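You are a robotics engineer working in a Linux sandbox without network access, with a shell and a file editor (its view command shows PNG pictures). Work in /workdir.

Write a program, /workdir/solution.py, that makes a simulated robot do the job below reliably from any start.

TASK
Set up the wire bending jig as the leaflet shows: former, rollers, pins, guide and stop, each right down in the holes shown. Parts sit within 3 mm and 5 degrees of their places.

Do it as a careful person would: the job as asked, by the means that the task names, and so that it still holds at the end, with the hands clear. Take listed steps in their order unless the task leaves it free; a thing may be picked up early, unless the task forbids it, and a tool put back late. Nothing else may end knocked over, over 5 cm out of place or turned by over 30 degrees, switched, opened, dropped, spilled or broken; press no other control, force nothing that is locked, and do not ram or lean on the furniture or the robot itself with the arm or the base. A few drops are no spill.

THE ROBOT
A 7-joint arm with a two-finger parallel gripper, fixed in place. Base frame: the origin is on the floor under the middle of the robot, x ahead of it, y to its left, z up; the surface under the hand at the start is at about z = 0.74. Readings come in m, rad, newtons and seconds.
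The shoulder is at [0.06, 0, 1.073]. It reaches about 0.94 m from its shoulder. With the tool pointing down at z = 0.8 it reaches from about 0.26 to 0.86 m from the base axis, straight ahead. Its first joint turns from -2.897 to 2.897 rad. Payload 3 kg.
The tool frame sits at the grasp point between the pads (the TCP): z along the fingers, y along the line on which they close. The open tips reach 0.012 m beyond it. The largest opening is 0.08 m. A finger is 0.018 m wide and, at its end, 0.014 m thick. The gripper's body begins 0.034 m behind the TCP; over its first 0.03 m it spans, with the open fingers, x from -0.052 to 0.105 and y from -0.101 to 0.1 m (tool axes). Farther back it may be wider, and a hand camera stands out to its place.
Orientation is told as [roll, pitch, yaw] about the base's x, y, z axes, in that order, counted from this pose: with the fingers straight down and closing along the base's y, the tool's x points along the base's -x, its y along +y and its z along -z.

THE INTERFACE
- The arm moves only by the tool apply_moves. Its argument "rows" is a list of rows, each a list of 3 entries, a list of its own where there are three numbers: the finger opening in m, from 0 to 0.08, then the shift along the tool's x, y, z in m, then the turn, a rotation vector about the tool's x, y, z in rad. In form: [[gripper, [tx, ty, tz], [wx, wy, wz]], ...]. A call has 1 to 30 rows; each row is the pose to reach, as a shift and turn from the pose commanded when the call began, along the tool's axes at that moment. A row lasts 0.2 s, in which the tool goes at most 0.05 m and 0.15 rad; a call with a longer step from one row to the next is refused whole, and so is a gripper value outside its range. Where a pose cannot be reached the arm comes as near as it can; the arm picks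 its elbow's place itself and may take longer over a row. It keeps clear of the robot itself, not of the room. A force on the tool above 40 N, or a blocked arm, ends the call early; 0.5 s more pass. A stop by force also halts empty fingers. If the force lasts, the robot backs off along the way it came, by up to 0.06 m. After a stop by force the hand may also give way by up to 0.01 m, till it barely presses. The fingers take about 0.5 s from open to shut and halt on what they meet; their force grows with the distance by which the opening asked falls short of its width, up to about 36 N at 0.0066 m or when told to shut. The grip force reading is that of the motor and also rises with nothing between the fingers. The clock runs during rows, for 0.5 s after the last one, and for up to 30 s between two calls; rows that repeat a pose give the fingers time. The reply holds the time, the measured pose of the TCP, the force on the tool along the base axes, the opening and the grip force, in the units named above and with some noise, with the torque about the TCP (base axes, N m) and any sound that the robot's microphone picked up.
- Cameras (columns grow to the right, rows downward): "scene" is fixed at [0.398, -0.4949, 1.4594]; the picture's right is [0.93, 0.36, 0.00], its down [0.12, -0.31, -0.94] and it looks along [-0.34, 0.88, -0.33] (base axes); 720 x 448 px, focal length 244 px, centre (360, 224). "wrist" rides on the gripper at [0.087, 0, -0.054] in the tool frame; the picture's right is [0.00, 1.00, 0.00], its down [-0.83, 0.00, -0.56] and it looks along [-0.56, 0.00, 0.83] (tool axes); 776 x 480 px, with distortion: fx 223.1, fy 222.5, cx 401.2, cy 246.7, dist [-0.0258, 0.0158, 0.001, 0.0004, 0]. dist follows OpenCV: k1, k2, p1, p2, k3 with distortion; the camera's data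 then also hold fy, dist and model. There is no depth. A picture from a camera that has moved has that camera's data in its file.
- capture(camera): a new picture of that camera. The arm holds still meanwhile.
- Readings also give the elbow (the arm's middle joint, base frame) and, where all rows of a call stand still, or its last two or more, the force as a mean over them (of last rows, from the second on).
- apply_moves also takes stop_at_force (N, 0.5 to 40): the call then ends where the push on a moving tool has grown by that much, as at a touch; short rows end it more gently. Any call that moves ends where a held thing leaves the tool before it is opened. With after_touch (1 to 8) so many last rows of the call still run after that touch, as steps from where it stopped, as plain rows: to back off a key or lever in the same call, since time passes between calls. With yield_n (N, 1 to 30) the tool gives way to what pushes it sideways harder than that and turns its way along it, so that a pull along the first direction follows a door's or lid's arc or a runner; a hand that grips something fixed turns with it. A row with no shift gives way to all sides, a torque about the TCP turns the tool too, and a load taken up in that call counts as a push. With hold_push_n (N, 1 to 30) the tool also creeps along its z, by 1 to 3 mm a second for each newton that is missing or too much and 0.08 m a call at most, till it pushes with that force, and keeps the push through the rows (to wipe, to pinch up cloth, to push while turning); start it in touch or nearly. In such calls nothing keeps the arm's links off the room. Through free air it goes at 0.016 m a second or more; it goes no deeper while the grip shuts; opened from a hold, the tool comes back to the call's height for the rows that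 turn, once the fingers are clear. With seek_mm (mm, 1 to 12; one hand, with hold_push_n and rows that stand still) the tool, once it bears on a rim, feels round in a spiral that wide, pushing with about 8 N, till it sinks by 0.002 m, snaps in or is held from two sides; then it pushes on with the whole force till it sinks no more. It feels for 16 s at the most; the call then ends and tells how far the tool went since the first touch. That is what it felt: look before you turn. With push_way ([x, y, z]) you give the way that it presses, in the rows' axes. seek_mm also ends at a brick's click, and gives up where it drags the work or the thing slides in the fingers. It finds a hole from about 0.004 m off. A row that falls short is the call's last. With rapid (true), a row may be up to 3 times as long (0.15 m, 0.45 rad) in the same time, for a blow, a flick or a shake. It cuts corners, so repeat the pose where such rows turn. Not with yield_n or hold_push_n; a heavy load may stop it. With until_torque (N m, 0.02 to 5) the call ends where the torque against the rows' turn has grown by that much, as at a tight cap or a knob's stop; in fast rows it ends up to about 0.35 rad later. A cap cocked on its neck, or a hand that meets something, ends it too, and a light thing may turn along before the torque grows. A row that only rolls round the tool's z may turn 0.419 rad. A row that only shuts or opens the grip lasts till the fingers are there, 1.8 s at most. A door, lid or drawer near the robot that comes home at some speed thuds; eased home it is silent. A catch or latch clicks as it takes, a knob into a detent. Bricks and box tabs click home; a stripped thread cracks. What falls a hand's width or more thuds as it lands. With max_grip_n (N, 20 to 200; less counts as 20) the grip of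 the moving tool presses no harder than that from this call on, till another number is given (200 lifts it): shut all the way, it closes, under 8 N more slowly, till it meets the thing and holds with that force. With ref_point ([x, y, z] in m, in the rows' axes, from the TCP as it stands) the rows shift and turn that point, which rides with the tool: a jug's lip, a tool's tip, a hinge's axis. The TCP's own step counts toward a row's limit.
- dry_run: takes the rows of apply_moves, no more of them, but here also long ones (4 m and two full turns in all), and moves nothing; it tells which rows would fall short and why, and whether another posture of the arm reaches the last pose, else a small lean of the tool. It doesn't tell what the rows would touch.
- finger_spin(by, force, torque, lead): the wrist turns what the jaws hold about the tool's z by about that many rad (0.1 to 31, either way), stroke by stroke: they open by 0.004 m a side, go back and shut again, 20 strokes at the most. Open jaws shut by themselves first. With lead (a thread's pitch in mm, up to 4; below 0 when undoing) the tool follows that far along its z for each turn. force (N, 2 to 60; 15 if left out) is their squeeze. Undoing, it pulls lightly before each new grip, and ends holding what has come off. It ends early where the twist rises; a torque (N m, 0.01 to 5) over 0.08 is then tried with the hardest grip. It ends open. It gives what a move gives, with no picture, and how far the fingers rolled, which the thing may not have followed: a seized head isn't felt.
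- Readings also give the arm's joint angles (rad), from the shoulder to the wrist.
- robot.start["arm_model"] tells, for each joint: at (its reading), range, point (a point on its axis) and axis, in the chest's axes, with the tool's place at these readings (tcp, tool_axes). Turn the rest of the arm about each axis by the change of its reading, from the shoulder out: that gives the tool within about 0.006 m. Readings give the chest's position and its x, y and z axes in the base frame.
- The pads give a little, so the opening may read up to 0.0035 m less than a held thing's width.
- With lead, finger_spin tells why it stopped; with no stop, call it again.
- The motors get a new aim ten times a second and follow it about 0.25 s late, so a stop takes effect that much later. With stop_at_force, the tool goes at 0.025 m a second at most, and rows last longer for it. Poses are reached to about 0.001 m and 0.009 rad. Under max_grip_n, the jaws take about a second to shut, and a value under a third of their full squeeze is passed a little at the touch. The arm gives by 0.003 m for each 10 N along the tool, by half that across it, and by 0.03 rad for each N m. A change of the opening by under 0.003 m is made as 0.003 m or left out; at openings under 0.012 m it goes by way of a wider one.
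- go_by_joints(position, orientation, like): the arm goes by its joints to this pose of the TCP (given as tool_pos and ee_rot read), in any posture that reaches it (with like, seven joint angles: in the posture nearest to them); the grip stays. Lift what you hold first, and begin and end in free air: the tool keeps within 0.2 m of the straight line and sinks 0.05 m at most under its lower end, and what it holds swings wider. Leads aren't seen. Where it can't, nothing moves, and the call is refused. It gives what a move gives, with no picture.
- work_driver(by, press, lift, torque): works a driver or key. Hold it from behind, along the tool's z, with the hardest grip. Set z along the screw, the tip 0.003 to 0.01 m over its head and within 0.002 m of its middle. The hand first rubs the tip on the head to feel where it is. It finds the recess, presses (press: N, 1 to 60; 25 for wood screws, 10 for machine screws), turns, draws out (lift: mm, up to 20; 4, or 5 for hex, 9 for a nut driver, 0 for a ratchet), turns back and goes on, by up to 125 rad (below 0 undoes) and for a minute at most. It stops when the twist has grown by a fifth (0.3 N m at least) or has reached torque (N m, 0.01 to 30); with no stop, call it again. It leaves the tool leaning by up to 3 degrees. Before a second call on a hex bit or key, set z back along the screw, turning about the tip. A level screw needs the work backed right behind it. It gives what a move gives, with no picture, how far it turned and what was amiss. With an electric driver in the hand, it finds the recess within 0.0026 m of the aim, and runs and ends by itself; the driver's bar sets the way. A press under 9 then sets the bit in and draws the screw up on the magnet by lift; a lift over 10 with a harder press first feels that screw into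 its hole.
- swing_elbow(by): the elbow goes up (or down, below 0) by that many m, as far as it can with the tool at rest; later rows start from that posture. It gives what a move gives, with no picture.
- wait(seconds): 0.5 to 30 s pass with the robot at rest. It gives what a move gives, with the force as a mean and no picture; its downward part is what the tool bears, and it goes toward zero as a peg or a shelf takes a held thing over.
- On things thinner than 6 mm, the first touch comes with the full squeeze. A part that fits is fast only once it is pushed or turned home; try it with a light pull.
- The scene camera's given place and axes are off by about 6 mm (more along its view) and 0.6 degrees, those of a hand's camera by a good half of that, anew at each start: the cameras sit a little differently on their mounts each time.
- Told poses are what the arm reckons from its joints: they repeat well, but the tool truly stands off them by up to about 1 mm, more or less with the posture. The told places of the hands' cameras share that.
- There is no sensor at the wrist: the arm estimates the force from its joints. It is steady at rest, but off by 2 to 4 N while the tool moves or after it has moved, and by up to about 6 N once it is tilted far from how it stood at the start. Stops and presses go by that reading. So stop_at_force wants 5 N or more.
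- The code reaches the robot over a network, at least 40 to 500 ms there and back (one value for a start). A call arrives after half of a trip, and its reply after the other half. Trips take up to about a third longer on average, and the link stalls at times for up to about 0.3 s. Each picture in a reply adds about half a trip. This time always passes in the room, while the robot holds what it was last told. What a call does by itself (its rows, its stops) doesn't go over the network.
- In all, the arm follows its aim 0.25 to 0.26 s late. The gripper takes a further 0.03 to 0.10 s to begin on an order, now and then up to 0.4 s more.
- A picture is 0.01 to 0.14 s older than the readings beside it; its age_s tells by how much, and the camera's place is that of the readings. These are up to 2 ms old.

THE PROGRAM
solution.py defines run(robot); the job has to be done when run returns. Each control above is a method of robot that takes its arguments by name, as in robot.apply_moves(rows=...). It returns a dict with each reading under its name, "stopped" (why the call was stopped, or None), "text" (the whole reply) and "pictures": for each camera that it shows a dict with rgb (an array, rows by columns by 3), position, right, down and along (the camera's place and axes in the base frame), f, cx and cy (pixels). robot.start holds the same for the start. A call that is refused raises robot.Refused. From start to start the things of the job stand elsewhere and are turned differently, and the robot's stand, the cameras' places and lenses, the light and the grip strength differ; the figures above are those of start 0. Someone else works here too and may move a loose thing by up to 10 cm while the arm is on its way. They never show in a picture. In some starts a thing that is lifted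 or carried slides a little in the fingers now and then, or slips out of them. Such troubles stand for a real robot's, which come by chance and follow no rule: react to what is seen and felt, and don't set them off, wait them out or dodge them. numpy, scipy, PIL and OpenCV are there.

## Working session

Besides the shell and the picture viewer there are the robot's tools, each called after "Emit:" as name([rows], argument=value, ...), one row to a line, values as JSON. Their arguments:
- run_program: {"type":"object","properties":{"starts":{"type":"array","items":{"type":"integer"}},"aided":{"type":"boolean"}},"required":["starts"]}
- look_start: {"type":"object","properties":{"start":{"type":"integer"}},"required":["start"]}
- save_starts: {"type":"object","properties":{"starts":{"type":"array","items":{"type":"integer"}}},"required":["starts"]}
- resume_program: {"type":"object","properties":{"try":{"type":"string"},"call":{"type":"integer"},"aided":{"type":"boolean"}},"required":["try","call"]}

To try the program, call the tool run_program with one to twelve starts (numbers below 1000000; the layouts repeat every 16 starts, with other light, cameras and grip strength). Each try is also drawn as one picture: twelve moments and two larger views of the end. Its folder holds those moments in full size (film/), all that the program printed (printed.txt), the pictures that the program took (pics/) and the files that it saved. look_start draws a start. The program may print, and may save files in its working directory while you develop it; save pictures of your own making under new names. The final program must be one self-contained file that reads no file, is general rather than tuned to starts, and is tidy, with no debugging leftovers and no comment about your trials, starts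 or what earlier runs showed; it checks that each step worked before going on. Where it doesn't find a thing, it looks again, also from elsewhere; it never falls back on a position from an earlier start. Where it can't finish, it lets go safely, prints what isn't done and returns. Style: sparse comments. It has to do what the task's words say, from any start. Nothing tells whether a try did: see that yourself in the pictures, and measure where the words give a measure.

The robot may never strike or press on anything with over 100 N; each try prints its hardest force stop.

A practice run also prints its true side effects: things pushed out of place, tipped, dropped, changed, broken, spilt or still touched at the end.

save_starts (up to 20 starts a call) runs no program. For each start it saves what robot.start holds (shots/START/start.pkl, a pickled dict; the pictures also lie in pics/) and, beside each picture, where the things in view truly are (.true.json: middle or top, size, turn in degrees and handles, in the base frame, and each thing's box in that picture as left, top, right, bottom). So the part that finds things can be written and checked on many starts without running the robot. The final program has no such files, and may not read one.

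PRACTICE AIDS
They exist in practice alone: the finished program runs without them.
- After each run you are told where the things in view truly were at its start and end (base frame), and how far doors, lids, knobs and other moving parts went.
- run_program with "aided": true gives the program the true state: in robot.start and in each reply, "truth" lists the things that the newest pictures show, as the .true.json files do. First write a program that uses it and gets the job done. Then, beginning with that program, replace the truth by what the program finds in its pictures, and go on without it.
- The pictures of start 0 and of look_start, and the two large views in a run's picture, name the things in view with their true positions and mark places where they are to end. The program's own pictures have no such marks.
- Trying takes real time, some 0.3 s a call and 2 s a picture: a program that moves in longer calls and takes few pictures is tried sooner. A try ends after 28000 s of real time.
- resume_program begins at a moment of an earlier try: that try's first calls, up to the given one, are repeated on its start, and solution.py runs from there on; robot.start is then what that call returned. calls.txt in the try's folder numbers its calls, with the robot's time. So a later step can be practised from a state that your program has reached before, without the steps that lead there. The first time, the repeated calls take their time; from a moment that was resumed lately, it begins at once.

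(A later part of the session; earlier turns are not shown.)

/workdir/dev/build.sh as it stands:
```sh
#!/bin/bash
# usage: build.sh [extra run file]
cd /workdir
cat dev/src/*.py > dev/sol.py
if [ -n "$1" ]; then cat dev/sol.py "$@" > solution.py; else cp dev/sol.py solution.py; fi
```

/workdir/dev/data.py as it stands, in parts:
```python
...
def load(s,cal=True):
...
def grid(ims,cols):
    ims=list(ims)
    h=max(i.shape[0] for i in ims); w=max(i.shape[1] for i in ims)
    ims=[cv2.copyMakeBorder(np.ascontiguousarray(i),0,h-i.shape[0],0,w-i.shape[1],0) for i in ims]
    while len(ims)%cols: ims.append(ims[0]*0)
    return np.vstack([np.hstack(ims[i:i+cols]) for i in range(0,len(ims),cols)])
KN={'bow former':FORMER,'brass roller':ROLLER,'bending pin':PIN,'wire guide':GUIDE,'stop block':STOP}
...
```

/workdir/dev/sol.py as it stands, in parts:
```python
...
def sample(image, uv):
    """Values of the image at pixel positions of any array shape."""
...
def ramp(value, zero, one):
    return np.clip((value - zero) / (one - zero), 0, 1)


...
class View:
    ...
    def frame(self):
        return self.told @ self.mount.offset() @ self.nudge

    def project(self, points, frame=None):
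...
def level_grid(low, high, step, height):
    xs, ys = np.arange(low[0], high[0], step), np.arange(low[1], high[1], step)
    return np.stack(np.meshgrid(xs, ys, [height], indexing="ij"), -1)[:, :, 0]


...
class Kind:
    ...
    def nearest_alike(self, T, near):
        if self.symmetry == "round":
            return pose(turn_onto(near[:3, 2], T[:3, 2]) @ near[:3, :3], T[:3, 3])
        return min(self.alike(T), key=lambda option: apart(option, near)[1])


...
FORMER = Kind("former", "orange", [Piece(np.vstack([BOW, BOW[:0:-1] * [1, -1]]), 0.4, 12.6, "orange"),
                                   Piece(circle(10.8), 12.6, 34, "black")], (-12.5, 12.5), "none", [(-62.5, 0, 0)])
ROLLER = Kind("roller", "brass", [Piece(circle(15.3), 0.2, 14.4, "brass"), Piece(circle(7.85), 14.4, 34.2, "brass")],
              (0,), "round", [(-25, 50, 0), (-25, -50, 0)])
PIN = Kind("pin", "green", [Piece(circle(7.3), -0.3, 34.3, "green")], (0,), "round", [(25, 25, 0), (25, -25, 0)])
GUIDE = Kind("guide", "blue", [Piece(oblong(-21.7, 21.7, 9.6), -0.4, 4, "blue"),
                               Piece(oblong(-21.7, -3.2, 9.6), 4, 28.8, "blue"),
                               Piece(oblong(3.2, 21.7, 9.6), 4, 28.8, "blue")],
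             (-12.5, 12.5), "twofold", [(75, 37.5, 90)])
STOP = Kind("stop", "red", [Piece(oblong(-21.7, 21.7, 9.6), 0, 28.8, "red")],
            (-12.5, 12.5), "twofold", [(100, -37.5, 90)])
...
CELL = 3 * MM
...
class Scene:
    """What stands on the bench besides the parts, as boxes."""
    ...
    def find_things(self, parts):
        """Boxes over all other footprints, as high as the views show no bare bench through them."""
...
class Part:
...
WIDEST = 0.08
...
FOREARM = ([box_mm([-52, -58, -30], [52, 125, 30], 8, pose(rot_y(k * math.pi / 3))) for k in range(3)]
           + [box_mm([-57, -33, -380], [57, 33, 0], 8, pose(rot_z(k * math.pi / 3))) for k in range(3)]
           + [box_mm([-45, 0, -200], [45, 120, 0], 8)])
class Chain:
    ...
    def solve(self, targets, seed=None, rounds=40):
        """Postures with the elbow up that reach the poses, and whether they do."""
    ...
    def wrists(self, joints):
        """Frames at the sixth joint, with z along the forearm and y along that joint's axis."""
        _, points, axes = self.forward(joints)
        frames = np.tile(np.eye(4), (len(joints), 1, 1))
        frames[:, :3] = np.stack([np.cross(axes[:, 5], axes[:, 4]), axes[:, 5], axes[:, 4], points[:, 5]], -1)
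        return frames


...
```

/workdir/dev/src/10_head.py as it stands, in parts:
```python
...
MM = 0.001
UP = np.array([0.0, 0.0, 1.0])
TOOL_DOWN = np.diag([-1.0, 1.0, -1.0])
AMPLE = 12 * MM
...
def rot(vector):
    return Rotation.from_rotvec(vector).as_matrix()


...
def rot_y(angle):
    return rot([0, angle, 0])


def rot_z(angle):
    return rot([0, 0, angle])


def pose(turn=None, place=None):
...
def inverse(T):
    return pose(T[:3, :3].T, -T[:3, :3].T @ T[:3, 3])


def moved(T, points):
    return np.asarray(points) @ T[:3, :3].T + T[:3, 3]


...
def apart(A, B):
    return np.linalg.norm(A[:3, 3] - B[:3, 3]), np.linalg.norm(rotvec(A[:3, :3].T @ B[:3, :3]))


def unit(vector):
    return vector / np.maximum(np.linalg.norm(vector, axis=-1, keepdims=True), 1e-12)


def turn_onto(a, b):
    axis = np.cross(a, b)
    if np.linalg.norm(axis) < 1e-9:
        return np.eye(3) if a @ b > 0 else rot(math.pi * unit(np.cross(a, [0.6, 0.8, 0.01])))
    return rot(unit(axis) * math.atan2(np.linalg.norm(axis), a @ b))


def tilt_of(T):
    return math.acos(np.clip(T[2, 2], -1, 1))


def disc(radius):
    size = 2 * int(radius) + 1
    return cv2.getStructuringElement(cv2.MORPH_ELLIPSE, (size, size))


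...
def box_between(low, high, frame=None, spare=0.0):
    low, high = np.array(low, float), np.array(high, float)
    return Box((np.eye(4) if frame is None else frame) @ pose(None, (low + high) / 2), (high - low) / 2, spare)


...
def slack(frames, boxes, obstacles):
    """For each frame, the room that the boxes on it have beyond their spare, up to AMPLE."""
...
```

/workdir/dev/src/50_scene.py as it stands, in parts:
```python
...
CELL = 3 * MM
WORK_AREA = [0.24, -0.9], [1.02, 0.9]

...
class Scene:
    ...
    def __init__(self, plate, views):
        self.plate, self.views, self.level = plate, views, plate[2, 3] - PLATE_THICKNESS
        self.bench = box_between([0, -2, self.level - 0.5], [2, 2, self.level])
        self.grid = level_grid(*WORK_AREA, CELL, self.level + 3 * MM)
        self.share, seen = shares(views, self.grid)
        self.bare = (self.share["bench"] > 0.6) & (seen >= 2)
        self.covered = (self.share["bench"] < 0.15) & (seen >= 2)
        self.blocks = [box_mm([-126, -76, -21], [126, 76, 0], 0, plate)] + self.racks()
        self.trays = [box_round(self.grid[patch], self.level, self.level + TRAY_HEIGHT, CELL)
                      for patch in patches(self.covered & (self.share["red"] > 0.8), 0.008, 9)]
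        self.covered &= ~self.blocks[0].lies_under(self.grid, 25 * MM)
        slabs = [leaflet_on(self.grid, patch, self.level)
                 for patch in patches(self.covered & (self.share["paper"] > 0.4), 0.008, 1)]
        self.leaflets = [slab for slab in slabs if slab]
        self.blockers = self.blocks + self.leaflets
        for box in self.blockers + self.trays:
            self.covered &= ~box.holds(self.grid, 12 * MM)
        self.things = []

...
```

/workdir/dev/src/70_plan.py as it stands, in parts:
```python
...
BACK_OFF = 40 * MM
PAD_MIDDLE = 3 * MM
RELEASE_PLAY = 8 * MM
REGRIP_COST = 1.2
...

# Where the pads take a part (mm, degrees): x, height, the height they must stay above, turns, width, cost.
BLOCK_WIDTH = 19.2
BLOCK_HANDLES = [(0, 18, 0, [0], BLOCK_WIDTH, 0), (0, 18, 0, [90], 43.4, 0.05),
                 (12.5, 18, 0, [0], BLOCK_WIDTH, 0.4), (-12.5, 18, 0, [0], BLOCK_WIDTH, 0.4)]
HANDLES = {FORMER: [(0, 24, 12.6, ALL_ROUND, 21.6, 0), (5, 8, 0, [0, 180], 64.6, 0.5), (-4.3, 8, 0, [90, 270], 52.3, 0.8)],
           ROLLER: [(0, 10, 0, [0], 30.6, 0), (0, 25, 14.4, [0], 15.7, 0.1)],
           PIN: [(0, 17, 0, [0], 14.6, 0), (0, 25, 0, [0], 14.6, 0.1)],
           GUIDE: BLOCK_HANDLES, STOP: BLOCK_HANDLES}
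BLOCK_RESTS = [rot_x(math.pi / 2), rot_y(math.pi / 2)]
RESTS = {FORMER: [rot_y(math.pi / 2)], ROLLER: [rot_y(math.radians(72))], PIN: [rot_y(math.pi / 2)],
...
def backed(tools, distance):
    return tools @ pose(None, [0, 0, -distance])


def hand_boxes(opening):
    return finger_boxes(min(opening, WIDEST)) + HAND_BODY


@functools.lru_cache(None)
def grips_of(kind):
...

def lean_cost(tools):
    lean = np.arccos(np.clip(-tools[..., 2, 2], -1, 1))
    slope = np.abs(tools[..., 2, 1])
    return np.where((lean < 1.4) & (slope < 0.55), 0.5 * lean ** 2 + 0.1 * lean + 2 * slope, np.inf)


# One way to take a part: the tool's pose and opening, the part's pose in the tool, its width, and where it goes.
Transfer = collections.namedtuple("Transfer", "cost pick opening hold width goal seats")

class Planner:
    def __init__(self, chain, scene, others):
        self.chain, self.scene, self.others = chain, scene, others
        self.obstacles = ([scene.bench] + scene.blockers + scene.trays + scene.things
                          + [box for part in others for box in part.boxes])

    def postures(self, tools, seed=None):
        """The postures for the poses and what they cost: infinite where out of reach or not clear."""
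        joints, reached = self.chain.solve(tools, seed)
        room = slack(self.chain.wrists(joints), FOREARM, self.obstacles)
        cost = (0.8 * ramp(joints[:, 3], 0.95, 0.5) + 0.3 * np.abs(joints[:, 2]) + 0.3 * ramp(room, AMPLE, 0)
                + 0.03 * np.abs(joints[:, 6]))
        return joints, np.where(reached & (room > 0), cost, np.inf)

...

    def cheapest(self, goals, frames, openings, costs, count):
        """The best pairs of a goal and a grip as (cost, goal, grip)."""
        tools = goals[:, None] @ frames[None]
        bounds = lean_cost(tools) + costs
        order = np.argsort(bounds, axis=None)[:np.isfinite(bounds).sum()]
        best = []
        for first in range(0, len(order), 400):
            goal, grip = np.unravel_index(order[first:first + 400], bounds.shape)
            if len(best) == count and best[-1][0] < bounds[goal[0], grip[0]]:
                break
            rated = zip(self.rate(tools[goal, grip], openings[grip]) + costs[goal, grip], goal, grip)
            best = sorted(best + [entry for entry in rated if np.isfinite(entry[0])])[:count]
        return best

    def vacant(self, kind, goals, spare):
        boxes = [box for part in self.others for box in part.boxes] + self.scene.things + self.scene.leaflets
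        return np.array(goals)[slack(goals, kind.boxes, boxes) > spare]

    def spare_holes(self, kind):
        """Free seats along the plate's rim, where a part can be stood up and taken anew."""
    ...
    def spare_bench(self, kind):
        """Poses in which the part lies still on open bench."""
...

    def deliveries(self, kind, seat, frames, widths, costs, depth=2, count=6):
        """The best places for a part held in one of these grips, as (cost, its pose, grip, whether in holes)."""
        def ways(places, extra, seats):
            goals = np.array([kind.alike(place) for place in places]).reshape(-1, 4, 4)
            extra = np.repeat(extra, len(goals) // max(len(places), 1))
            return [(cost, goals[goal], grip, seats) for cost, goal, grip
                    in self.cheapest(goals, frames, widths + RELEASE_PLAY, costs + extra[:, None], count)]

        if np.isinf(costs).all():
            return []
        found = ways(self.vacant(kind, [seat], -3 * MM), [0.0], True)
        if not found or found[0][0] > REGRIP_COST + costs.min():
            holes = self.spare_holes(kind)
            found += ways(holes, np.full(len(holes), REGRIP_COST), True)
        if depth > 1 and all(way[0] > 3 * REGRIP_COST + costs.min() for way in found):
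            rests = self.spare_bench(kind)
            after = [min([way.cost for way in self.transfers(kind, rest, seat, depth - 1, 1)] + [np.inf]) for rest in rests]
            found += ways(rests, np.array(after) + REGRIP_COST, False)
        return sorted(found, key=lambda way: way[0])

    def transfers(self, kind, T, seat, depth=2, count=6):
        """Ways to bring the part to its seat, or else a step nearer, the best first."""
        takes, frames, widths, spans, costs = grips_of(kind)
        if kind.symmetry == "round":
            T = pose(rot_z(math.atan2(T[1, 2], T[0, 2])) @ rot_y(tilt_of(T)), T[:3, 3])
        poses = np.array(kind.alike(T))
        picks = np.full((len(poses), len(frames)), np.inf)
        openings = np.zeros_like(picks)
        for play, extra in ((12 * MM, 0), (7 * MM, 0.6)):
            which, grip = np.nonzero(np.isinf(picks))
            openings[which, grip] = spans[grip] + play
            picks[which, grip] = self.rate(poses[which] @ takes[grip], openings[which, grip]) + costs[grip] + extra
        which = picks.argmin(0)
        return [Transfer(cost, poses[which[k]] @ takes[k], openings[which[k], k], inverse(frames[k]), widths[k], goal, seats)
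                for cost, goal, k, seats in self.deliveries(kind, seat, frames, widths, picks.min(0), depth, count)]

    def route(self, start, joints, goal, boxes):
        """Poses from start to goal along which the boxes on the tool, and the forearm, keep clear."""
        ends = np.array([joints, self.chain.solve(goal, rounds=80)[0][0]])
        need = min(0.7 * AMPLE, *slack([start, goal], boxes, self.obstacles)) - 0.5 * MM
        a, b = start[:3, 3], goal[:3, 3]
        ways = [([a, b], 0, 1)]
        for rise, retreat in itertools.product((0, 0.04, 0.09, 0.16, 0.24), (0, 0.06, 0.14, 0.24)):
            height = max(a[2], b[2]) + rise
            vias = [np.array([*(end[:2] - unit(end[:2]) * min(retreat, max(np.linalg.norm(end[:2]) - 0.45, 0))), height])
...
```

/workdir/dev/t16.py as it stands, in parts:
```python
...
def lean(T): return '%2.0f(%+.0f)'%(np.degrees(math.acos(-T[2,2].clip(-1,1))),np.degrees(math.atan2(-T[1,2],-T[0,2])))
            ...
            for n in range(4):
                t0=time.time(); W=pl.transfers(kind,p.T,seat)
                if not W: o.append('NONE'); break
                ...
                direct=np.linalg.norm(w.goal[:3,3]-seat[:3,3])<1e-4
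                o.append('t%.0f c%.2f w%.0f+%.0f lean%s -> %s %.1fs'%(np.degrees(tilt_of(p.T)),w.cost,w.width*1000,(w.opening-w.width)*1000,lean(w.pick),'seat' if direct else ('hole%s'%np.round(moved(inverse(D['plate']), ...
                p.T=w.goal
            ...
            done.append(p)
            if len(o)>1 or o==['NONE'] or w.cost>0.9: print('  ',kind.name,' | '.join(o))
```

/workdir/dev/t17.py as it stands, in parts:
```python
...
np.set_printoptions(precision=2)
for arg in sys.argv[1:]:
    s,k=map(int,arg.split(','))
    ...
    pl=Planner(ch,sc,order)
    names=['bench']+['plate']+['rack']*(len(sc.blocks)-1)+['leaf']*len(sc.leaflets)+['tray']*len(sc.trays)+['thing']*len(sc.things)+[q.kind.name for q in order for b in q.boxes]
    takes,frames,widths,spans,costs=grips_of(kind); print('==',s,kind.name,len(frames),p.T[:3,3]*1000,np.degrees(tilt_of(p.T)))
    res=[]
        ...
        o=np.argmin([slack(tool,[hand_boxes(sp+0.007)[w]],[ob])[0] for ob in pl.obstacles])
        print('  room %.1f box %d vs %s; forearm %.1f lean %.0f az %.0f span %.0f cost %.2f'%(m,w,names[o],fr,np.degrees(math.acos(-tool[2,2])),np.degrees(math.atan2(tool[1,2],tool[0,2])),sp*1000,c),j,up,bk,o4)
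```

View /workdir/v/a.png

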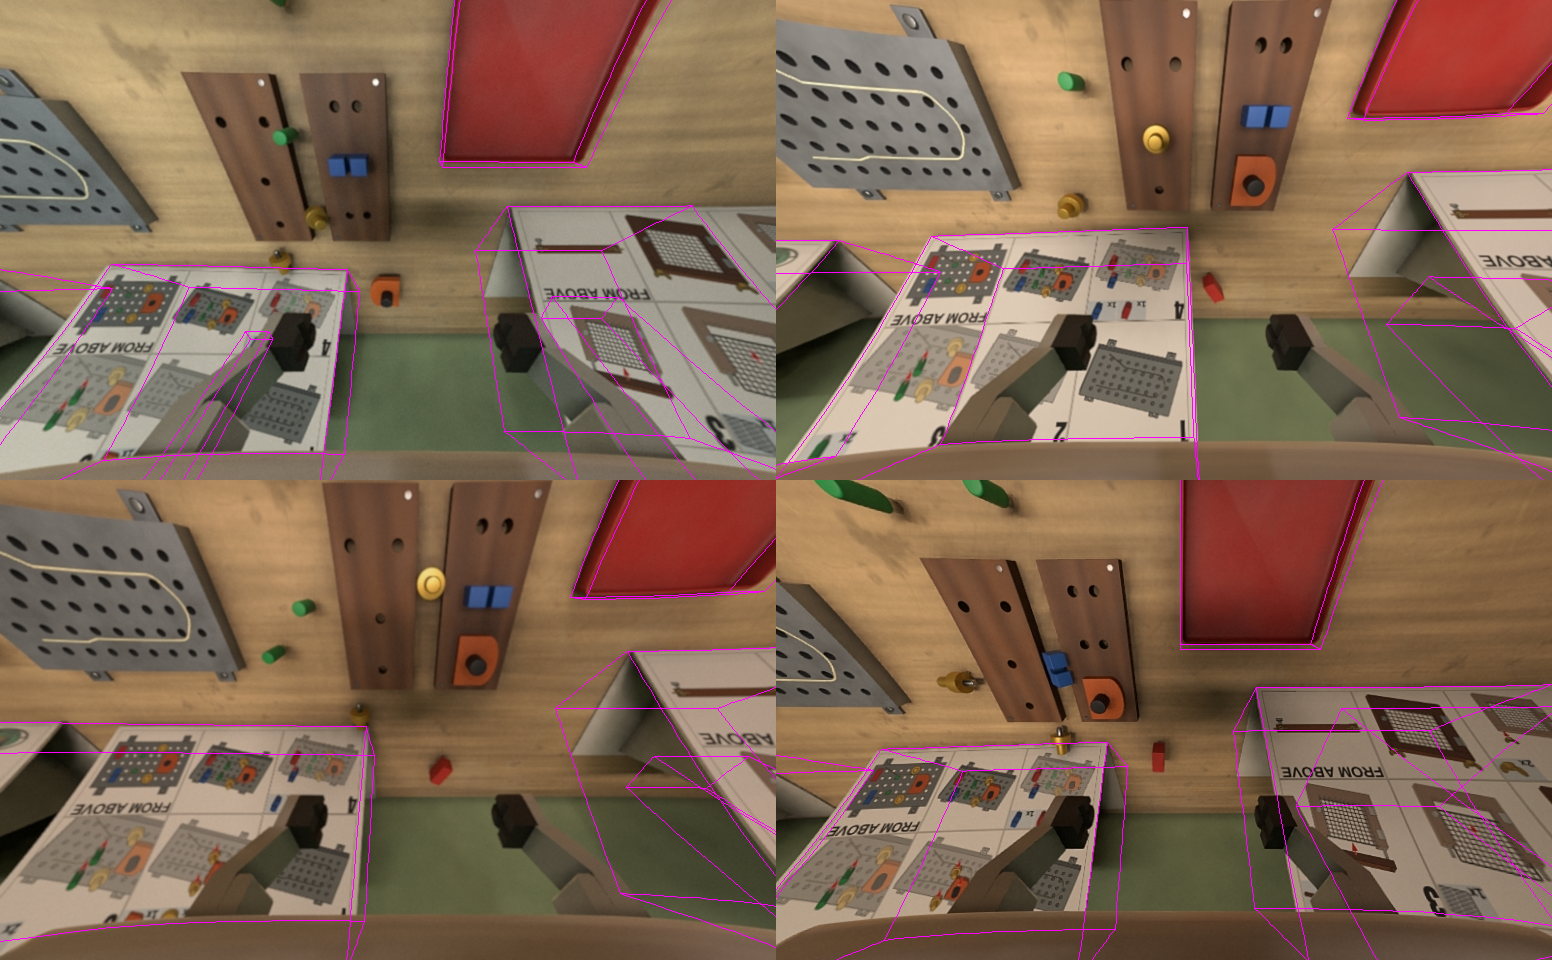

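```bash
cd /workdir; cat > dev/t20.py <<'E'
from data import *
ims=[]
for s in range(16,32):
    D=load(s); vs=D['views']['survey']+D['views']['cal']; sc=Scene(D['plate'],vs); C=D['plate'][:3,3]
    b=cv2.morphologyEx(sc.bare.astype(np.uint8),cv2.MORPH_OPEN,disc(2))>0
    far=np.array([sc.grid[np.flatnonzero(b[:,j]).max(),j,0] if b[:,j].any() else 0 for j in range(b.shape[1])])
    print(s,'plate x %.3f'%C[0],'far',np.round(np.percentile(far,[90,95,98,100])-C[0],3),'leaf',[np.round(moved(l.frame,-l.half*[1,0,1])[0]-C[0],3) for l in sc.leaflets])
    if s in (16,24,19,17):
        g=level_grid([0.7,C[1]+0.25],[1.1,C[1]+0.7],0.001,sc.level)
        v=min(D['views']['survey'],key=lambda v:np.linalg.norm(v.frame[:2,3]-[0.62,C[1]+0.5]))
        im=sample(v.rgb,v.project(g))[...,::-1].copy(); im[::50,::3]=255; ims.append(im)
cv2.imwrite('v/a.png',grid(ims,4))
E
python dev/t20.py
```

```text
16 plate x 0.625 far [0.359 0.359 0.359 0.362] leaf [np.float64(0.055), np.float64(0.169), np.float64(0.173)]
17 plate x 0.675 far [0.342 0.342 0.342 0.342] leaf [np.float64(0.056), np.float64(0.168), np.float64(0.17)]
18 plate x 0.624 far [0.357 0.36  0.363 0.363] leaf [np.float64(0.055), np.float64(0.139), np.float64(0.169)]
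19 plate x 0.626 far [0.361 0.361 0.364 0.364] leaf [np.float64(0.056), np.float64(0.174)]
20 plate x 0.725 far [0.292 0.292 0.292 0.292] leaf [np.float64(-0.264), np.float64(0.056), np.float64(0.168), np.float64(0.172)]
21 plate x 0.675 far [0.342 0.342 0.342 0.342] leaf [np.float64(0.055), np.float64(0.163), np.float64(0.169)]
22 plate x 0.626 far [0.361 0.361 0.364 0.364] leaf [np.float64(0.055), np.float64(0.17), np.float64(0.17)]
23 plate x 0.625 far [0.362 0.362 0.362 0.365] leaf [np.float64(0.052), np.float64(0.165), np.float64(0.17)]
24 plate x 0.625 far [0.362 0.362 0.365 0.365] leaf [np.float64(0.056), np.float64(0.152), np.float64(0.169)]
25 plate x 0.674 far [0.343 0.343 0.343 0.343] leaf [np.float64(0.055), np.float64(0.154), np.float64(0.17)]
26 plate x 0.675 far [0.342 0.342 0.342 0.342] leaf [np.float64(0.055), np.float64(0.169), np.float64(0.17)]
27 plate x 0.625 far [0.359 0.359 0.362 0.362] leaf [np.float64(0.054), np.float64(0.169), np.float64(0.169)]
28 plate x 0.626 far [0.361 0.361 0.361 0.364] leaf [np.float64(0.054), np.float64(0.171), np.float64(0.177)]
29 plate x 0.675 far [0.342 0.342 0.342 0.342] leaf [np.float64(0.057), np.float64(0.131), np.float64(0.169)]
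30 plate x 0.675 far [0.342 0.342 0.342 0.342] leaf [np.float64(0.055), np.float64(0.151), np.float64(0.169)]
31 plate x 0.675 far [0.342 0.342 0.342 0.342] leaf [np.float64(0.056), np.float64(0.169), np.float64(0.175)]
```

View /workdir/v/a.png

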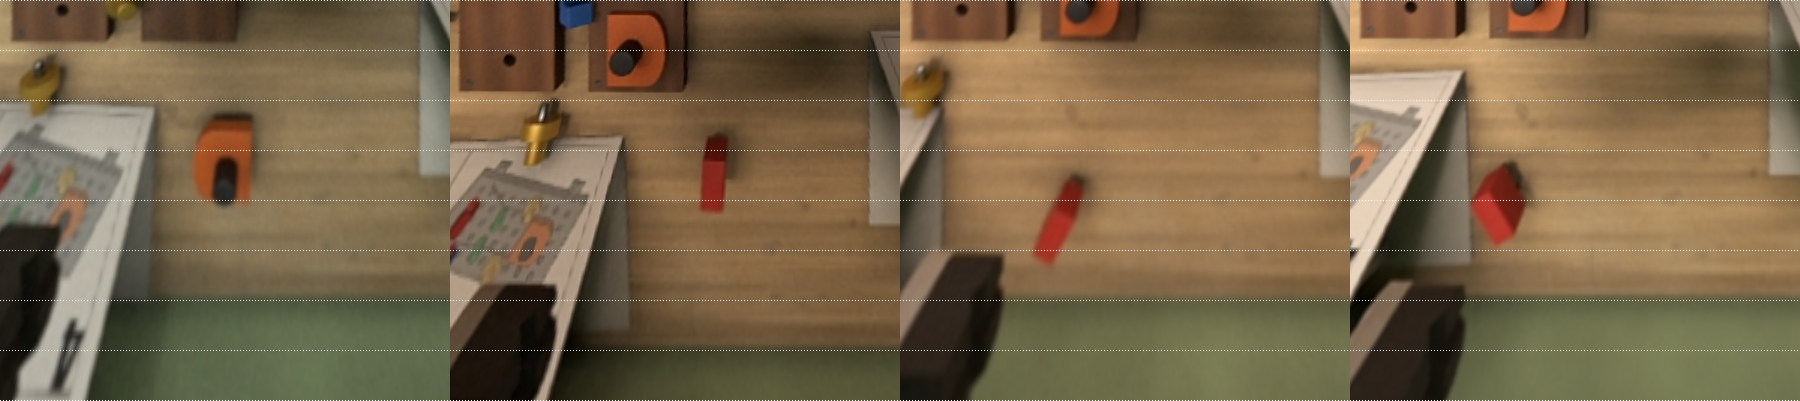

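```bash
cd /workdir; python - <<'E'
p='dev/src/70_plan.py'; s=open(p).read()
a=s.index('@functools.lru_cache(None)'); b=s.index('def lean_cost')
s=s[:a]+'''def square_grips(kind):
    """Each grip as the frame of its handle, the tool's pose in that frame, the part's width and a cost."""
    for x, height, floor, turns, width, cost in HANDLES[kind]:
        for turn, pitch in itertools.product(np.radians(turns), np.radians(np.arange(-90, 91, 7.5))):
            corner = 9 * (abs(math.cos(pitch)) + abs(math.sin(pitch)))
            handle = pose(rot_z(turn), [x * MM, 0, max(height, floor + 2.5 + corner) * MM])
            for overhang, extra in ((corner, 0), (7.5, 0.15), (5, 0.35))[:3 if abs(pitch) > 0.3 else 1]:
                pads = pose(rot_y(pitch) @ TOOL_DOWN, [np.sign(pitch) * (corner - overhang) * MM, 0, 0])
                yield handle, backed(pads, PAD_MIDDLE), width * MM, cost + extra, extra > 0


@functools.lru_cache(None)
def grips_of(kind, askew):
    """In the part's frame: the tool as it takes the part and as it then holds it; widths, spans and costs.

    A part that is taken askew turns square as the fingers shut."""
    twists = [angle * np.array([math.cos(way), 0, math.sin(way)])
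              for angle in (0.25, 0.5) for way in np.arange(8) * math.pi / 4] if askew else []
    grips = []
    for handle, tool, width, cost, shallow in square_grips(kind):
        hold = handle @ tool
        if slack(hold, hand_boxes(width + 10 * MM), kind.boxes)[0] <= 0:
            continue
        if not askew:
            grips.append((hold, hold, width, width, cost))
        for twist in [] if shallow else twists:
            take = handle @ pose(rot(twist)) @ tool
            x, y, z = moved(inverse(take), kind.skin).T
            y = y[(np.abs(x) < 11 * MM) & (z < 14 * MM)]
            if np.ptp(y) < min(width + 25 * MM, WIDEST - 10 * MM):
                grips.append((take @ pose(None, [0, (y.min() + y.max()) / 2, 0]), hold, width, 2 * MM * math.ceil(np.ptp(y) / (2 * MM)),
                              cost + 4 * np.linalg.norm(twist)))
    return [np.array(column) for column in zip(*grips)]


'''+s[b:]
s=s.replace('''BLOCK_WIDTH = 19.2
BLOCK_HANDLES = [(0, 18, 0, [0], BLOCK_WIDTH, 0), (0, 18, 0, [90], 43.4, 0.05),
                 (12.5, 18, 0, [0], BLOCK_WIDTH, 0.4), (-12.5, 18, 0, [0], BLOCK_WIDTH, 0.4)]''','''BLOCK_HANDLES = [(0, 18, 0, [0], 19.2, 0), (0, 18, 0, [90], 43.4, 0.05), (0, 25, 0, [90], 43.4, 0.2),
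                 (12.5, 18, 0, [0], 19.2, 0.4), (-12.5, 18, 0, [0], 19.2, 0.4)]''')
s=s.replace('''    def transfers(self, kind, T, seat, depth=2, count=6):''','''    def transfers(self, kind, T, seat, depth=2, count=6, askew=False):''')
s=s.replace("costs = grips_of(kind)","costs = grips_of(kind, askew)")
s=s.replace("([scene.bench] + scene.blockers","([scene.bench, scene.wall] + scene.blockers")
open(p,'w').write(s)
p='dev/src/50_scene.py'; s=open(p).read()
s=s.replace('''        self.covered = (self.share["bench"] < 0.15) & (seen >= 2)
''','''        self.covered = (self.share["bench"] < 0.15) & (seen >= 2)
        far = self.grid[np.flatnonzero(self.bare.sum(1) > 10).max(), 0, 0]
        self.wall = box_between([far, -2, 0], [far + 1, 2, 2])
''')
s=s.replace("WORK_AREA = [0.24, -0.9], [1.02, 0.9]","WORK_AREA = [0.24, -0.9], [1.08, 0.9]")
s=s.replace("for box in self.blockers + self.trays:\n            self.covered &= ~box.holds","for box in self.blockers + self.trays + [self.wall]:\n            self.covered &= ~box.holds")
open(p,'w').write(s)
p='dev/t17.py'; s=open(p).read()
s=s.replace("names=['bench']","names=['bench','wall']").replace("grips_of(kind)","grips_of(kind,ASK)").replace("for arg in sys.argv[1:]:","ASK=bool(int(sys.argv[1]))\nfor arg in sys.argv[2:]:")
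s=s.replace("forearm %.1f lean","forearm %.1f(%s) slope %.2f lean").replace("names[o],fr,","names[o],fr,names[np.argmin([slack(ch.wrists(j[None]),FOREARM,[ob])[0] for ob in pl.obstacles])],tool[2,1],")
open(p,'w').write(s)
E
bash dev/build.sh; time python dev/t17.py 1 16,6 19,4 24,4;  python dev/t17.py 0 16,6
```

```text
== 16 former 4070 [839.24 440.71 756.83] 1.112205415099653
211 reachable; 1 clear 1 rated
  room 1.4 box 2 vs leaf; forearm 1.4(guide) slope -0.16 lean 39 az 6 span 46 cost 1.00 [ 0.62  1.52 -0.29  0.54 -0.14  0.51 -2.18] True True True
  room -4.0 box 9 vs rack; forearm 1.4(guide) slope 0.16 lean 39 az 6 span 46 cost 1.00 [ 0.62  1.52 -0.29  0.54 -0.14  0.51  0.96] True True True
  room -4.8 box 6 vs leaf; forearm 12.0(bench) slope 0.16 lean 37 az 16 span 46 cost 1.00 [ 0.57  1.5  -0.16  0.58 -0.07  0.45  0.66] True True True
  room -4.8 box 6 vs leaf; forearm 12.0(bench) slope -0.16 lean 37 az 16 span 46 cost 1.00 [ 0.57  1.5  -0.16  0.58 -0.07  0.45 -2.48] True True True
== 19 stop 1808 [888.16 332.44 755.96] 2.414652962965174
192 reachable; 28 clear 28 rated
  room 12.0 box 0 vs bench; forearm 12.0(bench) slope -0.04 lean 37 az 4 span 32 cost 2.40 [ 0.5   1.44 -0.24  0.71 -0.11  0.41 -2.51] True True True
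  room 11.9 box 0 vs bench; forearm 12.0(bench) slope -0.21 lean 39 az -3 span 26 cost 1.40 [ 0.54  1.48 -0.32  0.65 -0.15  0.45 -2.04] True True True
  room 11.1 box 3 vs bench; forearm 12.0(bench) slope 0.30 lean 39 az 17 span 54 cost 2.20 [ 0.32  1.48  0.14  0.65 -0.38  0.36 -3.35] True True True
  room 11.1 box 0 vs bench; forearm 12.0(bench) slope -0.30 lean 39 az 17 span 54 cost 2.20 [ 0.42  1.46 -0.08  0.67 -0.02  0.34 -0.35] True True True
== 24 stop 1808 [876.8  223.13 755.63] 2.422176809873632
704 reachable; 6 clear 6 rated
  room 5.8 box 6 vs leaf; forearm 12.0(bench) slope 0.23 lean 41 az -44 span 48 cost 1.20 [ 0.61  1.45 -0.61  0.72 -0.13  0.81  1.78] True True True
  room 2.8 box 6 vs leaf; forearm 9.1(rack) slope -0.15 lean 56 az -43 span 50 cost 1.20 [ 0.65  1.45 -0.61  0.78 -0.51  0.78 -1.24] True True True
  room 2.5 box 6 vs leaf; forearm 9.1(rack) slope 0.03 lean 54 az -46 span 48 cost 1.20 [ 0.59  1.52 -0.55  0.59 -0.49  0.92 -1.48] True True True
  room 1.9 box 8 vs leaf; forearm 12.0(bench) slope 0.33 lean 29 az -39 span 54 cost 2.20 [ 0.66  1.59 -1.03  0.6   0.69  0.95  1.78] True True True
== 16 former 1548 [839.24 440.71 756.83] 1.112205415099653
117 reachable; 0 clear 0 rated
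  room -2.5 box 6 vs leaf; forearm 12.0(bench) slope -0.01 lean 36 az 13 span 22 cost 0.35 [ 0.61  1.46 -0.2   0.64 -0.1   0.45  0.48] True True True
  room -2.5 box 6 vs leaf; forearm 12.0(bench) slope 0.01 lean 36 az 13 span 22 cost 0.35 [ 0.61  1.46 -0.2   0.64 -0.1   0.45 -2.66] True True True
  room -4.6 box 6 vs leaf; forearm 12.0(bench) slope -0.01 lean 36 az 13 span 22 cost 0.15 [ 0.59  1.52 -0.2   0.53 -0.09  0.5   0.47] True True True
  room -4.6 box 6 vs leaf; forearm 12.0(bench) slope 0.01 lean 36 az 13 span 22 cost 0.15 [ 0.59  1.52 -0.2   0.53 -0.09  0.5  -2.67] True True True
real	0m12.217s
user	0m13.936s
sys	0m0.458s
```

```bash
cd /workdir; python - <<'E'
p='dev/src/70_plan.py'; s=open(p).read()
a=s.index('def square_grips'); b=s.index('def lean_cost')
s=s[:a]+'''@functools.lru_cache(None)
def grips_of(kind):
    """Poses of the tool in the part's frame, their handles and their costs."""
    frames, handles, costs = [], [], []
    for handle in HANDLES[kind]:
        some = []
        turns = range(0, 360, 15) if handle.turn is None else (handle.turn, handle.turn + 180)
        for turn, pitch in itertools.product(np.radians(turns[:1] if kind.symmetry != "none" else turns),
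                                             np.radians(np.arange(-90, 91, 7.5))):
            corner = 9 * (abs(math.cos(pitch)) + abs(math.sin(pitch)))
            middle = pose(rot_z(turn), [handle.x * MM, 0, max(handle.height, handle.floor + 2.5 + corner) * MM])
            for overhang, extra in ((corner, 0), (7.5, 0.15), (5, 0.35))[:3 if abs(pitch) > 0.3 else 1]:
                pads = pose(rot_y(pitch) @ TOOL_DOWN, [np.sign(pitch) * (corner - overhang) * MM, 0, 0])
                some.append((middle @ backed(pads, PAD_MIDDLE), handle.cost + extra))
        room = slack([frame for frame, _ in some], hand_boxes((handle.width + 10) * MM), kind.boxes)
        for frame, cost in itertools.compress(some, room > 0):
            frames.append(frame)
            handles.append(handle)
            costs.append(cost)
    return np.array(frames), handles, np.array(costs)


def squared(hold, handle):
    """The part's pose in the tool after the shutting fingers have turned and centred it."""
    closing = hold[1, :3]
    normal = unit(closing * [1, 1, 0]) if handle.turn is None else rot_z(math.radians(handle.turn))[:, 1]
    turn = hold[:3, :3] @ turn_onto(normal * np.sign(normal @ closing), closing)
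    middle = np.array([handle.x * MM, 0, moved(inverse(hold), PAD_MIDDLE * UP)[2]])
    return pose(turn, moved(hold, middle) * [1, 0, 1] - turn @ middle)


'''+s[b:]
a=s.index('# Where the pads'); b=s.index('BLOCK_RESTS =')
s=s[:a]+'''# Where the pads take a part (mm, degrees): x, height, the height they must stay above, turn (None if round), width.
Handle = collections.namedtuple("Handle", "x height floor turn width cost")
BLOCK_HANDLES = [Handle(0, 18, 0, 0, 19.2, 0), Handle(0, 18, 0, 90, 43.4, 0.05), Handle(0, 25, 0, 90, 43.4, 0.2),
                 Handle(12.5, 18, 0, 0, 19.2, 0.4), Handle(-12.5, 18, 0, 0, 19.2, 0.4)]
HANDLES = {FORMER: [Handle(0, 24, 12.6, None, 21.6, 0), Handle(5, 8, 0, 0, 64.6, 0.5), Handle(-4.3, 8, 0, 90, 52.3, 0.8)],
           ROLLER: [Handle(0, 10, 0, None, 30.6, 0), Handle(0, 25, 14.4, None, 15.7, 0.1)],
           PIN: [Handle(0, 17, 0, None, 14.6, 0), Handle(0, 25, 0, None, 14.6, 0.1)],
           GUIDE: BLOCK_HANDLES, STOP: BLOCK_HANDLES}
'''+s[b:]
s=s.replace('''# One way to take a part: the tool's pose and opening, the part's pose in the tool, its width, and where it goes.
Transfer = collections.namedtuple("Transfer", "cost pick opening hold width goal seats")''','''# A way to take a part, and one to leave it: its pose then, and whether that is in holes.
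Pick = collections.namedtuple("Pick", "cost tool opening hold handle")
Transfer = collections.namedtuple("Transfer", "cost pick goal seats")''')
a=s.index('    def postures'); b=s.index('    def cheapest')
s=s[:a]+'''    def postures(self, tools, seed=None, overlap=0.0):
        """The postures for the poses and what they cost: infinite where out of reach or not clear."""
        joints, reached = self.chain.solve(tools, seed)
        room = slack(self.chain.wrists(joints), FOREARM, self.obstacles)
        cost = (0.8 * ramp(joints[:, 3], 0.95, 0.5) + 0.3 * np.abs(joints[:, 2]) + 0.3 * (1 - room / AMPLE) ** 2
                + 0.03 * np.abs(joints[:, 6]))
        return joints, np.where(reached & (room >= -overlap), cost, np.inf)

    def rate(self, tools, openings, overlap=0.0):
        """What it costs to come to these poses and to leave them along the fingers."""
        cost = lean_cost(tools)
        for opening in np.unique(openings):
            k = np.flatnonzero((openings == opening) & np.isfinite(cost))
            for distance, weight in ((0, 0.3), (BACK_OFF / 2, 0.3), (BACK_OFF, 0.1)):
                room = slack(backed(tools[k], distance), hand_boxes(opening), self.obstacles)
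                cost[k] += np.where(room >= -overlap, weight * (1 - room / AMPLE) ** 2, np.inf)
                k = k[room >= -overlap]
        k = np.flatnonzero(np.isfinite(cost))
        if len(k):
            joints, posture = self.postures(tools[k], overlap=overlap)
            cost[k] += posture
            for near in (backed(tools[k], BACK_OFF), pose(None, BACK_OFF * UP) @ tools[k]):
                cost[k[~self.chain.solve(near, joints, 12)[1]]] = np.inf
        return cost

'''+s[b:]
a=s.index('    def deliveries'); b=s.index('    def route')
s=s[:a]+'''    def picks(self, kind, T):
        """The grips that lie square on the part and can be reached."""
        frames, handles, costs = grips_of(kind)
        widths = np.array([handle.width for handle in handles]) * MM
        if kind.symmetry == "round":
            T = pose(rot_z(math.atan2(T[1, 2], T[0, 2])) @ rot_y(tilt_of(T)), T[:3, 3])
        poses = np.array(kind.alike(T))
        rated = np.full((len(poses), len(frames)), np.inf)
        openings = np.zeros_like(rated)
        for play, extra in ((PICK_PLAY, 0), (7 * MM, 0.6)):
            which, grip = np.nonzero(np.isinf(rated))
            openings[which, grip] = widths[grip] + play
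            rated[which, grip] = self.rate(poses[which] @ frames[grip], openings[which, grip]) + costs[grip] + extra
        return [Pick(rated[which, k], poses[which] @ frames[k], openings[which, k], inverse(frames[k]), handles[k])
                for k, which in enumerate(rated.argmin(0)) if np.isfinite(rated[which, k])]

    def askew_picks(self, kind, T):
        """For a part in a tight place: grips that are twisted at random, and bred for the room that they leave."""
        chance = np.random.default_rng(0)
        pool = [Pick(cost, alike @ frame, 0, inverse(T) @ alike @ frame, handle)
                for alike in kind.alike(T) for frame, handle, cost in zip(*grips_of(kind))]
        skin = moved(T, kind.skin)
        for spread, overlap in ((0.25, 30 * MM), (0.15, 15 * MM), (0.08, 6 * MM), (0.04, 0)):
            brood = []
            for k, twist in zip(chance.integers(len(pool), size=2500), rot(chance.normal(0, spread, (2500, 3)))):
                tool, handle = pool[k].tool @ pose(twist), pool[k].handle
                x, y, z = moved(inverse(tool), skin).T
                y = y[(np.abs(x) < 10 * MM) & (z < 13 * MM)]
                tool = tool @ pose(None, [0, (y.min() + y.max()) / 2, 0])
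                hold = squared(inverse(tool) @ T, handle)
                askew = apart(hold, inverse(tool) @ T)[1]
                if askew < 0.5 and np.ptp(y) < min(handle.width * MM + 20 * MM, WIDEST - PICK_PLAY):
                    brood.append(Pick(handle.cost + 4 * askew ** 2, tool, round((np.ptp(y) + PICK_PLAY) / 2, 3) * 2, hold, handle))
            rated = self.rate(np.array([pick.tool for pick in brood]), np.array([pick.opening for pick in brood]), overlap)
            brood = sorted((pick._replace(cost=pick.cost + cost) for pick, cost in zip(brood, rated) if np.isfinite(cost)),
                           key=lambda pick: pick.cost)
            pool = [pick for pick in brood[:80]
                    if slack(inverse(T) @ pick.tool, hand_boxes(pick.opening), kind.boxes)[0] > 0][:40]
            if not pool:
                break
        return pool

    def transfers(self, kind, picks, seat, depth=2, count=6):
        """Ways to bring the part to its seat, or else a step nearer, the best first. With no seat: to the bench."""
        def ways(places, extra, seats):
            goals = np.array([kind.alike(place) for place in places]).reshape(-1, 4, 4)
            extra = np.repeat(extra, len(goals) // max(len(places), 1))
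            return [Transfer(cost, picks[grip], goals[goal], seats)
                    for cost, goal, grip in self.cheapest(goals, frames, openings, costs + extra[:, None], count)]

        if not picks:
            return []
        frames, costs = np.array([inverse(pick.hold) for pick in picks]), np.array([pick.cost for pick in picks])
        openings = np.array([pick.handle.width * MM + RELEASE_PLAY for pick in picks])
        found = ways(self.vacant(kind, [seat], -3 * MM), [0.0], True)
        if not found or found[0].cost > REGRIP_COST + costs.min():
            holes = self.spare_holes(kind)
            found += ways(holes, np.full(len(holes), REGRIP_COST), True)
        if depth > 1 and all(way.cost > 3 * REGRIP_COST for way in found):
            rests = self.spare_bench(kind)
            after = [min([way.cost for way in self.transfers(kind, self.picks(kind, rest), seat, 1, 1)] + [np.inf])
                     for rest in rests]
            found += ways(rests, np.array(after) + REGRIP_COST, False)
        return sorted(found, key=lambda way: way.cost)

'''+s[b:]
s=s.replace("RELEASE_PLAY = 8 * MM","PICK_PLAY = 12 * MM\nRELEASE_PLAY = 8 * MM")
open(p,'w').write(s)
p='dev/t16.py'; s=open(p).read()
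s=s.replace("W=pl.transfers(kind,p.T,seat)","W=pl.transfers(kind,pl.picks(kind,p.T),seat)\n                if not W: W=pl.transfers(kind,pl.askew_picks(kind,p.T),seat); o.append('ASKEW')")
s=s.replace("w.width*1000,(w.opening-w.width)*1000,lean(w.pick)","w.pick.handle.width,w.pick.opening*1000-w.pick.handle.width,lean(w.pick.tool)+' room%.1f askew%.0f'%(1000*slack(w.pick.tool,hand_boxes(w.pick.opening),pl.obstacles)[0],np.degrees(apart(kind.nearest_alike(p.T,w.pick.tool@w.pick.hold),w.pick.tool@w.pick.hold)[1]))")
s=s.replace("o==['NONE']","'NONE' in o")
open(p,'w').write(s)
E
bash dev/build.sh; (python dev/t16.py 16 17 18 19 20 21 22 23 > /tmp/a.txt 2>&1 &  python dev/t16.py 24 25 26 27 28 29 30 31 > /tmp/b.txt 2>&1; wait); cat /tmp/a.txt /tmp/b.txt
```

```text
== 16
   former ASKEW | t1 c1.30 w22+30 lean36(-173) room7.8 askew2 -> seat 4.2s
   roller t93 c2.40 w31+12 lean 3(-0) room0.8 askew0 -> bench[0.44 0.14] 7.7s | t72 c0.66 w16+12 lean42(+30) room9.3 askew0 -> seat 0.3s
== 17
   roller t92 c2.18 w16+12 lean47(-92) room3.1 askew0 -> seat 2.0s
   roller t70 c2.13 w31+12 lean 5(+178) room3.5 askew0 -> bench[ 0.47 -0.24] 8.2s | t72 c0.71 w16+12 lean42(-30) room9.3 askew0 -> seat 0.3s
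   guide t44 c1.30 w43+12 lean22(+102) room1.0 askew0 -> seat 0.1s
   stop t3 c1.08 w19+12 lean12(-178) room12.0 askew0 -> seat 0.2s
== 18
   roller t110 c2.58 w31+12 lean28(-91) room0.6 askew0 -> bench[ 0.41 -0.25] 8.3s | t72 c0.71 w16+12 lean42(-30) room9.3 askew0 -> seat 0.2s
== 19
   roller t92 c2.30 w31+12 lean 2(-0) room4.5 askew0 -> bench[0.4  0.34] 7.9s | t72 c0.71 w16+12 lean42(+60) room9.3 askew0 -> seat 0.2s
   stop ASKEW | NONE
== 20
   pin t50 c0.97 w15+12 lean20(+91) room0.8 askew0 -> seat 0.3s
== 21
   roller ASKEW | t111 c2.52 w31+11 lean 0(+85) room7.8 askew2 -> bench[ 0.42 -0.38] 11.6s | t72 c0.87 w16+12 lean27(+120) room10.0 askew0 -> seat 0.4s
== 22
   pin t49 c0.97 w15+12 lean19(+91) room0.6 askew0 -> seat 0.3s
== 23
== 24
   stop ASKEW | NONE
== 25
   guide t1 c1.42 w19+12 lean 1(-143) room6.5 askew0 -> hole[ 88. -50.] 0.3s | t0 c1.36 w19+12 lean 0(-180) room7.5 askew0 -> hole[ 88. -50.] 0.2s | t0 c1.36 w19+12 lean 0(-180) room7.5 askew0 -> hole[ 88. -50.] 0.2s | t0 c1.36 w19+12 lean 0(-180) room7.5 askew0 -> hole[ 88. -50.] 0.2s
   stop t94 c5.61 w43+12 lean 4(+139) room1.4 askew0 -> bench[0.45 0.31] 8.9s | t90 c3.46 w43+12 lean52(-60) room0.4 askew0 -> hole[88. -0.] 0.2s | t0 c1.54 w19+12 lean 0(-180) room3.7 askew0 -> hole[88. -0.] 0.2s | t0 c1.54 w19+12 lean 0(-180) room3.7 askew0 -> hole[88. -0.] 0.2s
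== 26
   roller t110 c2.55 w31+12 lean20(-91) room2.3 askew0 -> bench[0.39 0.36] 8.1s | t72 c0.66 w16+12 lean42(+60) room9.3 askew0 -> seat 0.2s
   pin t90 c2.17 w15+12 lean45(-179) room1.4 askew0 -> seat 0.7s
== 27
   guide t45 c1.23 w43+12 lean15(+92) room2.5 askew0 -> seat 0.1s
   stop t94 c5.47 w43+12 lean 4(-167) room1.9 askew0 -> bench[ 0.44 -0.19] 8.2s | t90 c3.38 w43+12 lean52(-90) room0.4 askew0 -> hole[ 62. -50.] 0.2s | t0 c0.36 w43+12 lean 0(-180) room4.9 askew0 -> seat 0.2s
== 28
== 29
   guide t44 c0.98 w43+12 lean21(-91) room2.5 askew0 -> seat 0.1s
== 30
   roller t92 c2.33 w31+12 lean 2(-96) room4.6 askew0 -> bench[0.44 0.31] 13.5s | t72 c0.70 w16+12 lean42(+30) room9.3 askew0 -> seat 0.2s
   guide t1 c1.38 w19+12 lean 1(-119) room7.4 askew0 -> hole[ 87. -50.] 0.3s | t0 c1.36 w19+12 lean 0(-180) room7.5 askew0 -> hole[ 87. -50.] 0.2s | t0 c1.36 w19+12 lean 0(-180) room7.5 askew0 -> hole[ 87. -50.] 0.2s | t0 c1.36 w19+12 lean 0(-180) room7.5 askew0 -> hole[ 87. -50.] 0.2s
   stop t2 c1.44 w19+12 lean 2(-140) room12.0 askew0 -> hole[88.  0.] 0.3s | t0 c1.54 w19+12 lean 0(-180) room3.7 askew0 -> hole[88.  0.] 0.2s | t0 c1.54 w19+12 lean 0(-180) room3.7 askew0 -> hole[88.  0.] 0.2s | t0 c1.54 w19+12 lean 0(-180) room3.7 askew0 -> hole[88.  0.] 0.2s
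== 31
   guide t43 c1.13 w43+12 lean14(-80) room2.1 askew0 -> seat 0.1s
```

```bash
cd /workdir; cat > dev/t21.py <<'E'
from data import *
poses=pickle.load(open('dev/poses.pkl','rb'))
ims=[]
for s in (25,30,20):
    D=load(s); vs=D['views']['survey']+D['views']['cal']; sc=Scene(D['plate'],vs); C=D['plate'][:3,3]
    parts=[Part(KN[t['name']],poses[s,j],1) for j,t in enumerate(D['parts'])]; sc.find_things(parts)
    im=np.zeros(sc.bare.shape+(3,),np.uint8); im[sc.bare]=(120,150,170); im[sc.covered]=(255,255,255); im=cv2.resize(im,None,fx=2,fy=2,interpolation=0)
    for b in sc.leaflets+sc.things+sc.trays+sc.blocks:
        P=moved(b.frame,np.array([[-1,-1,-1],[-1,1,-1],[1,1,1],[1,-1,1]])*b.half)
        cv2.polylines(im,[((P-sc.grid[0,0])[:,1::-1]/CELL*2).astype(np.int32)],True,(255,0,255) if b in sc.things else (0,200,0),1)
    ims.append(im)
    print(s,[(np.round(b.frame[:2,3]-C[:2],2).tolist(),round(b.top-sc.level,2)) for b in sc.things])
cv2.imwrite('v/a.png',grid(ims,1))
E
python dev/t21.py
```

```text
25 [([-0.23, 0.88], np.float64(0.26)), ([-0.08, -0.2], np.float64(0.06)), ([0.01, -0.5], np.float64(0.13)), ([0.03, -0.21], np.float64(0.12)), ([0.05, -0.63], np.float64(0.08)), ([0.14, -0.05], np.float64(0.26)), ([0.22, -0.65], np.float64(0.26)), ([0.3, 0.93], np.float64(0.26))]
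30 [([-0.23, 0.87], np.float64(0.26)), ([-0.08, -0.2], np.float64(0.07)), ([0.01, -0.5], np.float64(0.26)), ([0.04, -0.21], np.float64(0.16)), ([0.06, -0.63], np.float64(0.08)), ([0.14, -0.03], np.float64(0.26)), ([0.26, 0.28], np.float64(0.26)), ([0.3, 0.9], np.float64(0.26))]
20 [([-0.08, -0.2], np.float64(0.07)), ([0.01, -0.5], np.float64(0.26)), ([0.04, -0.65], np.float64(0.08)), ([0.04, -0.22], np.float64(0.14)), ([0.3, 0.89], np.float64(0.26))]
```

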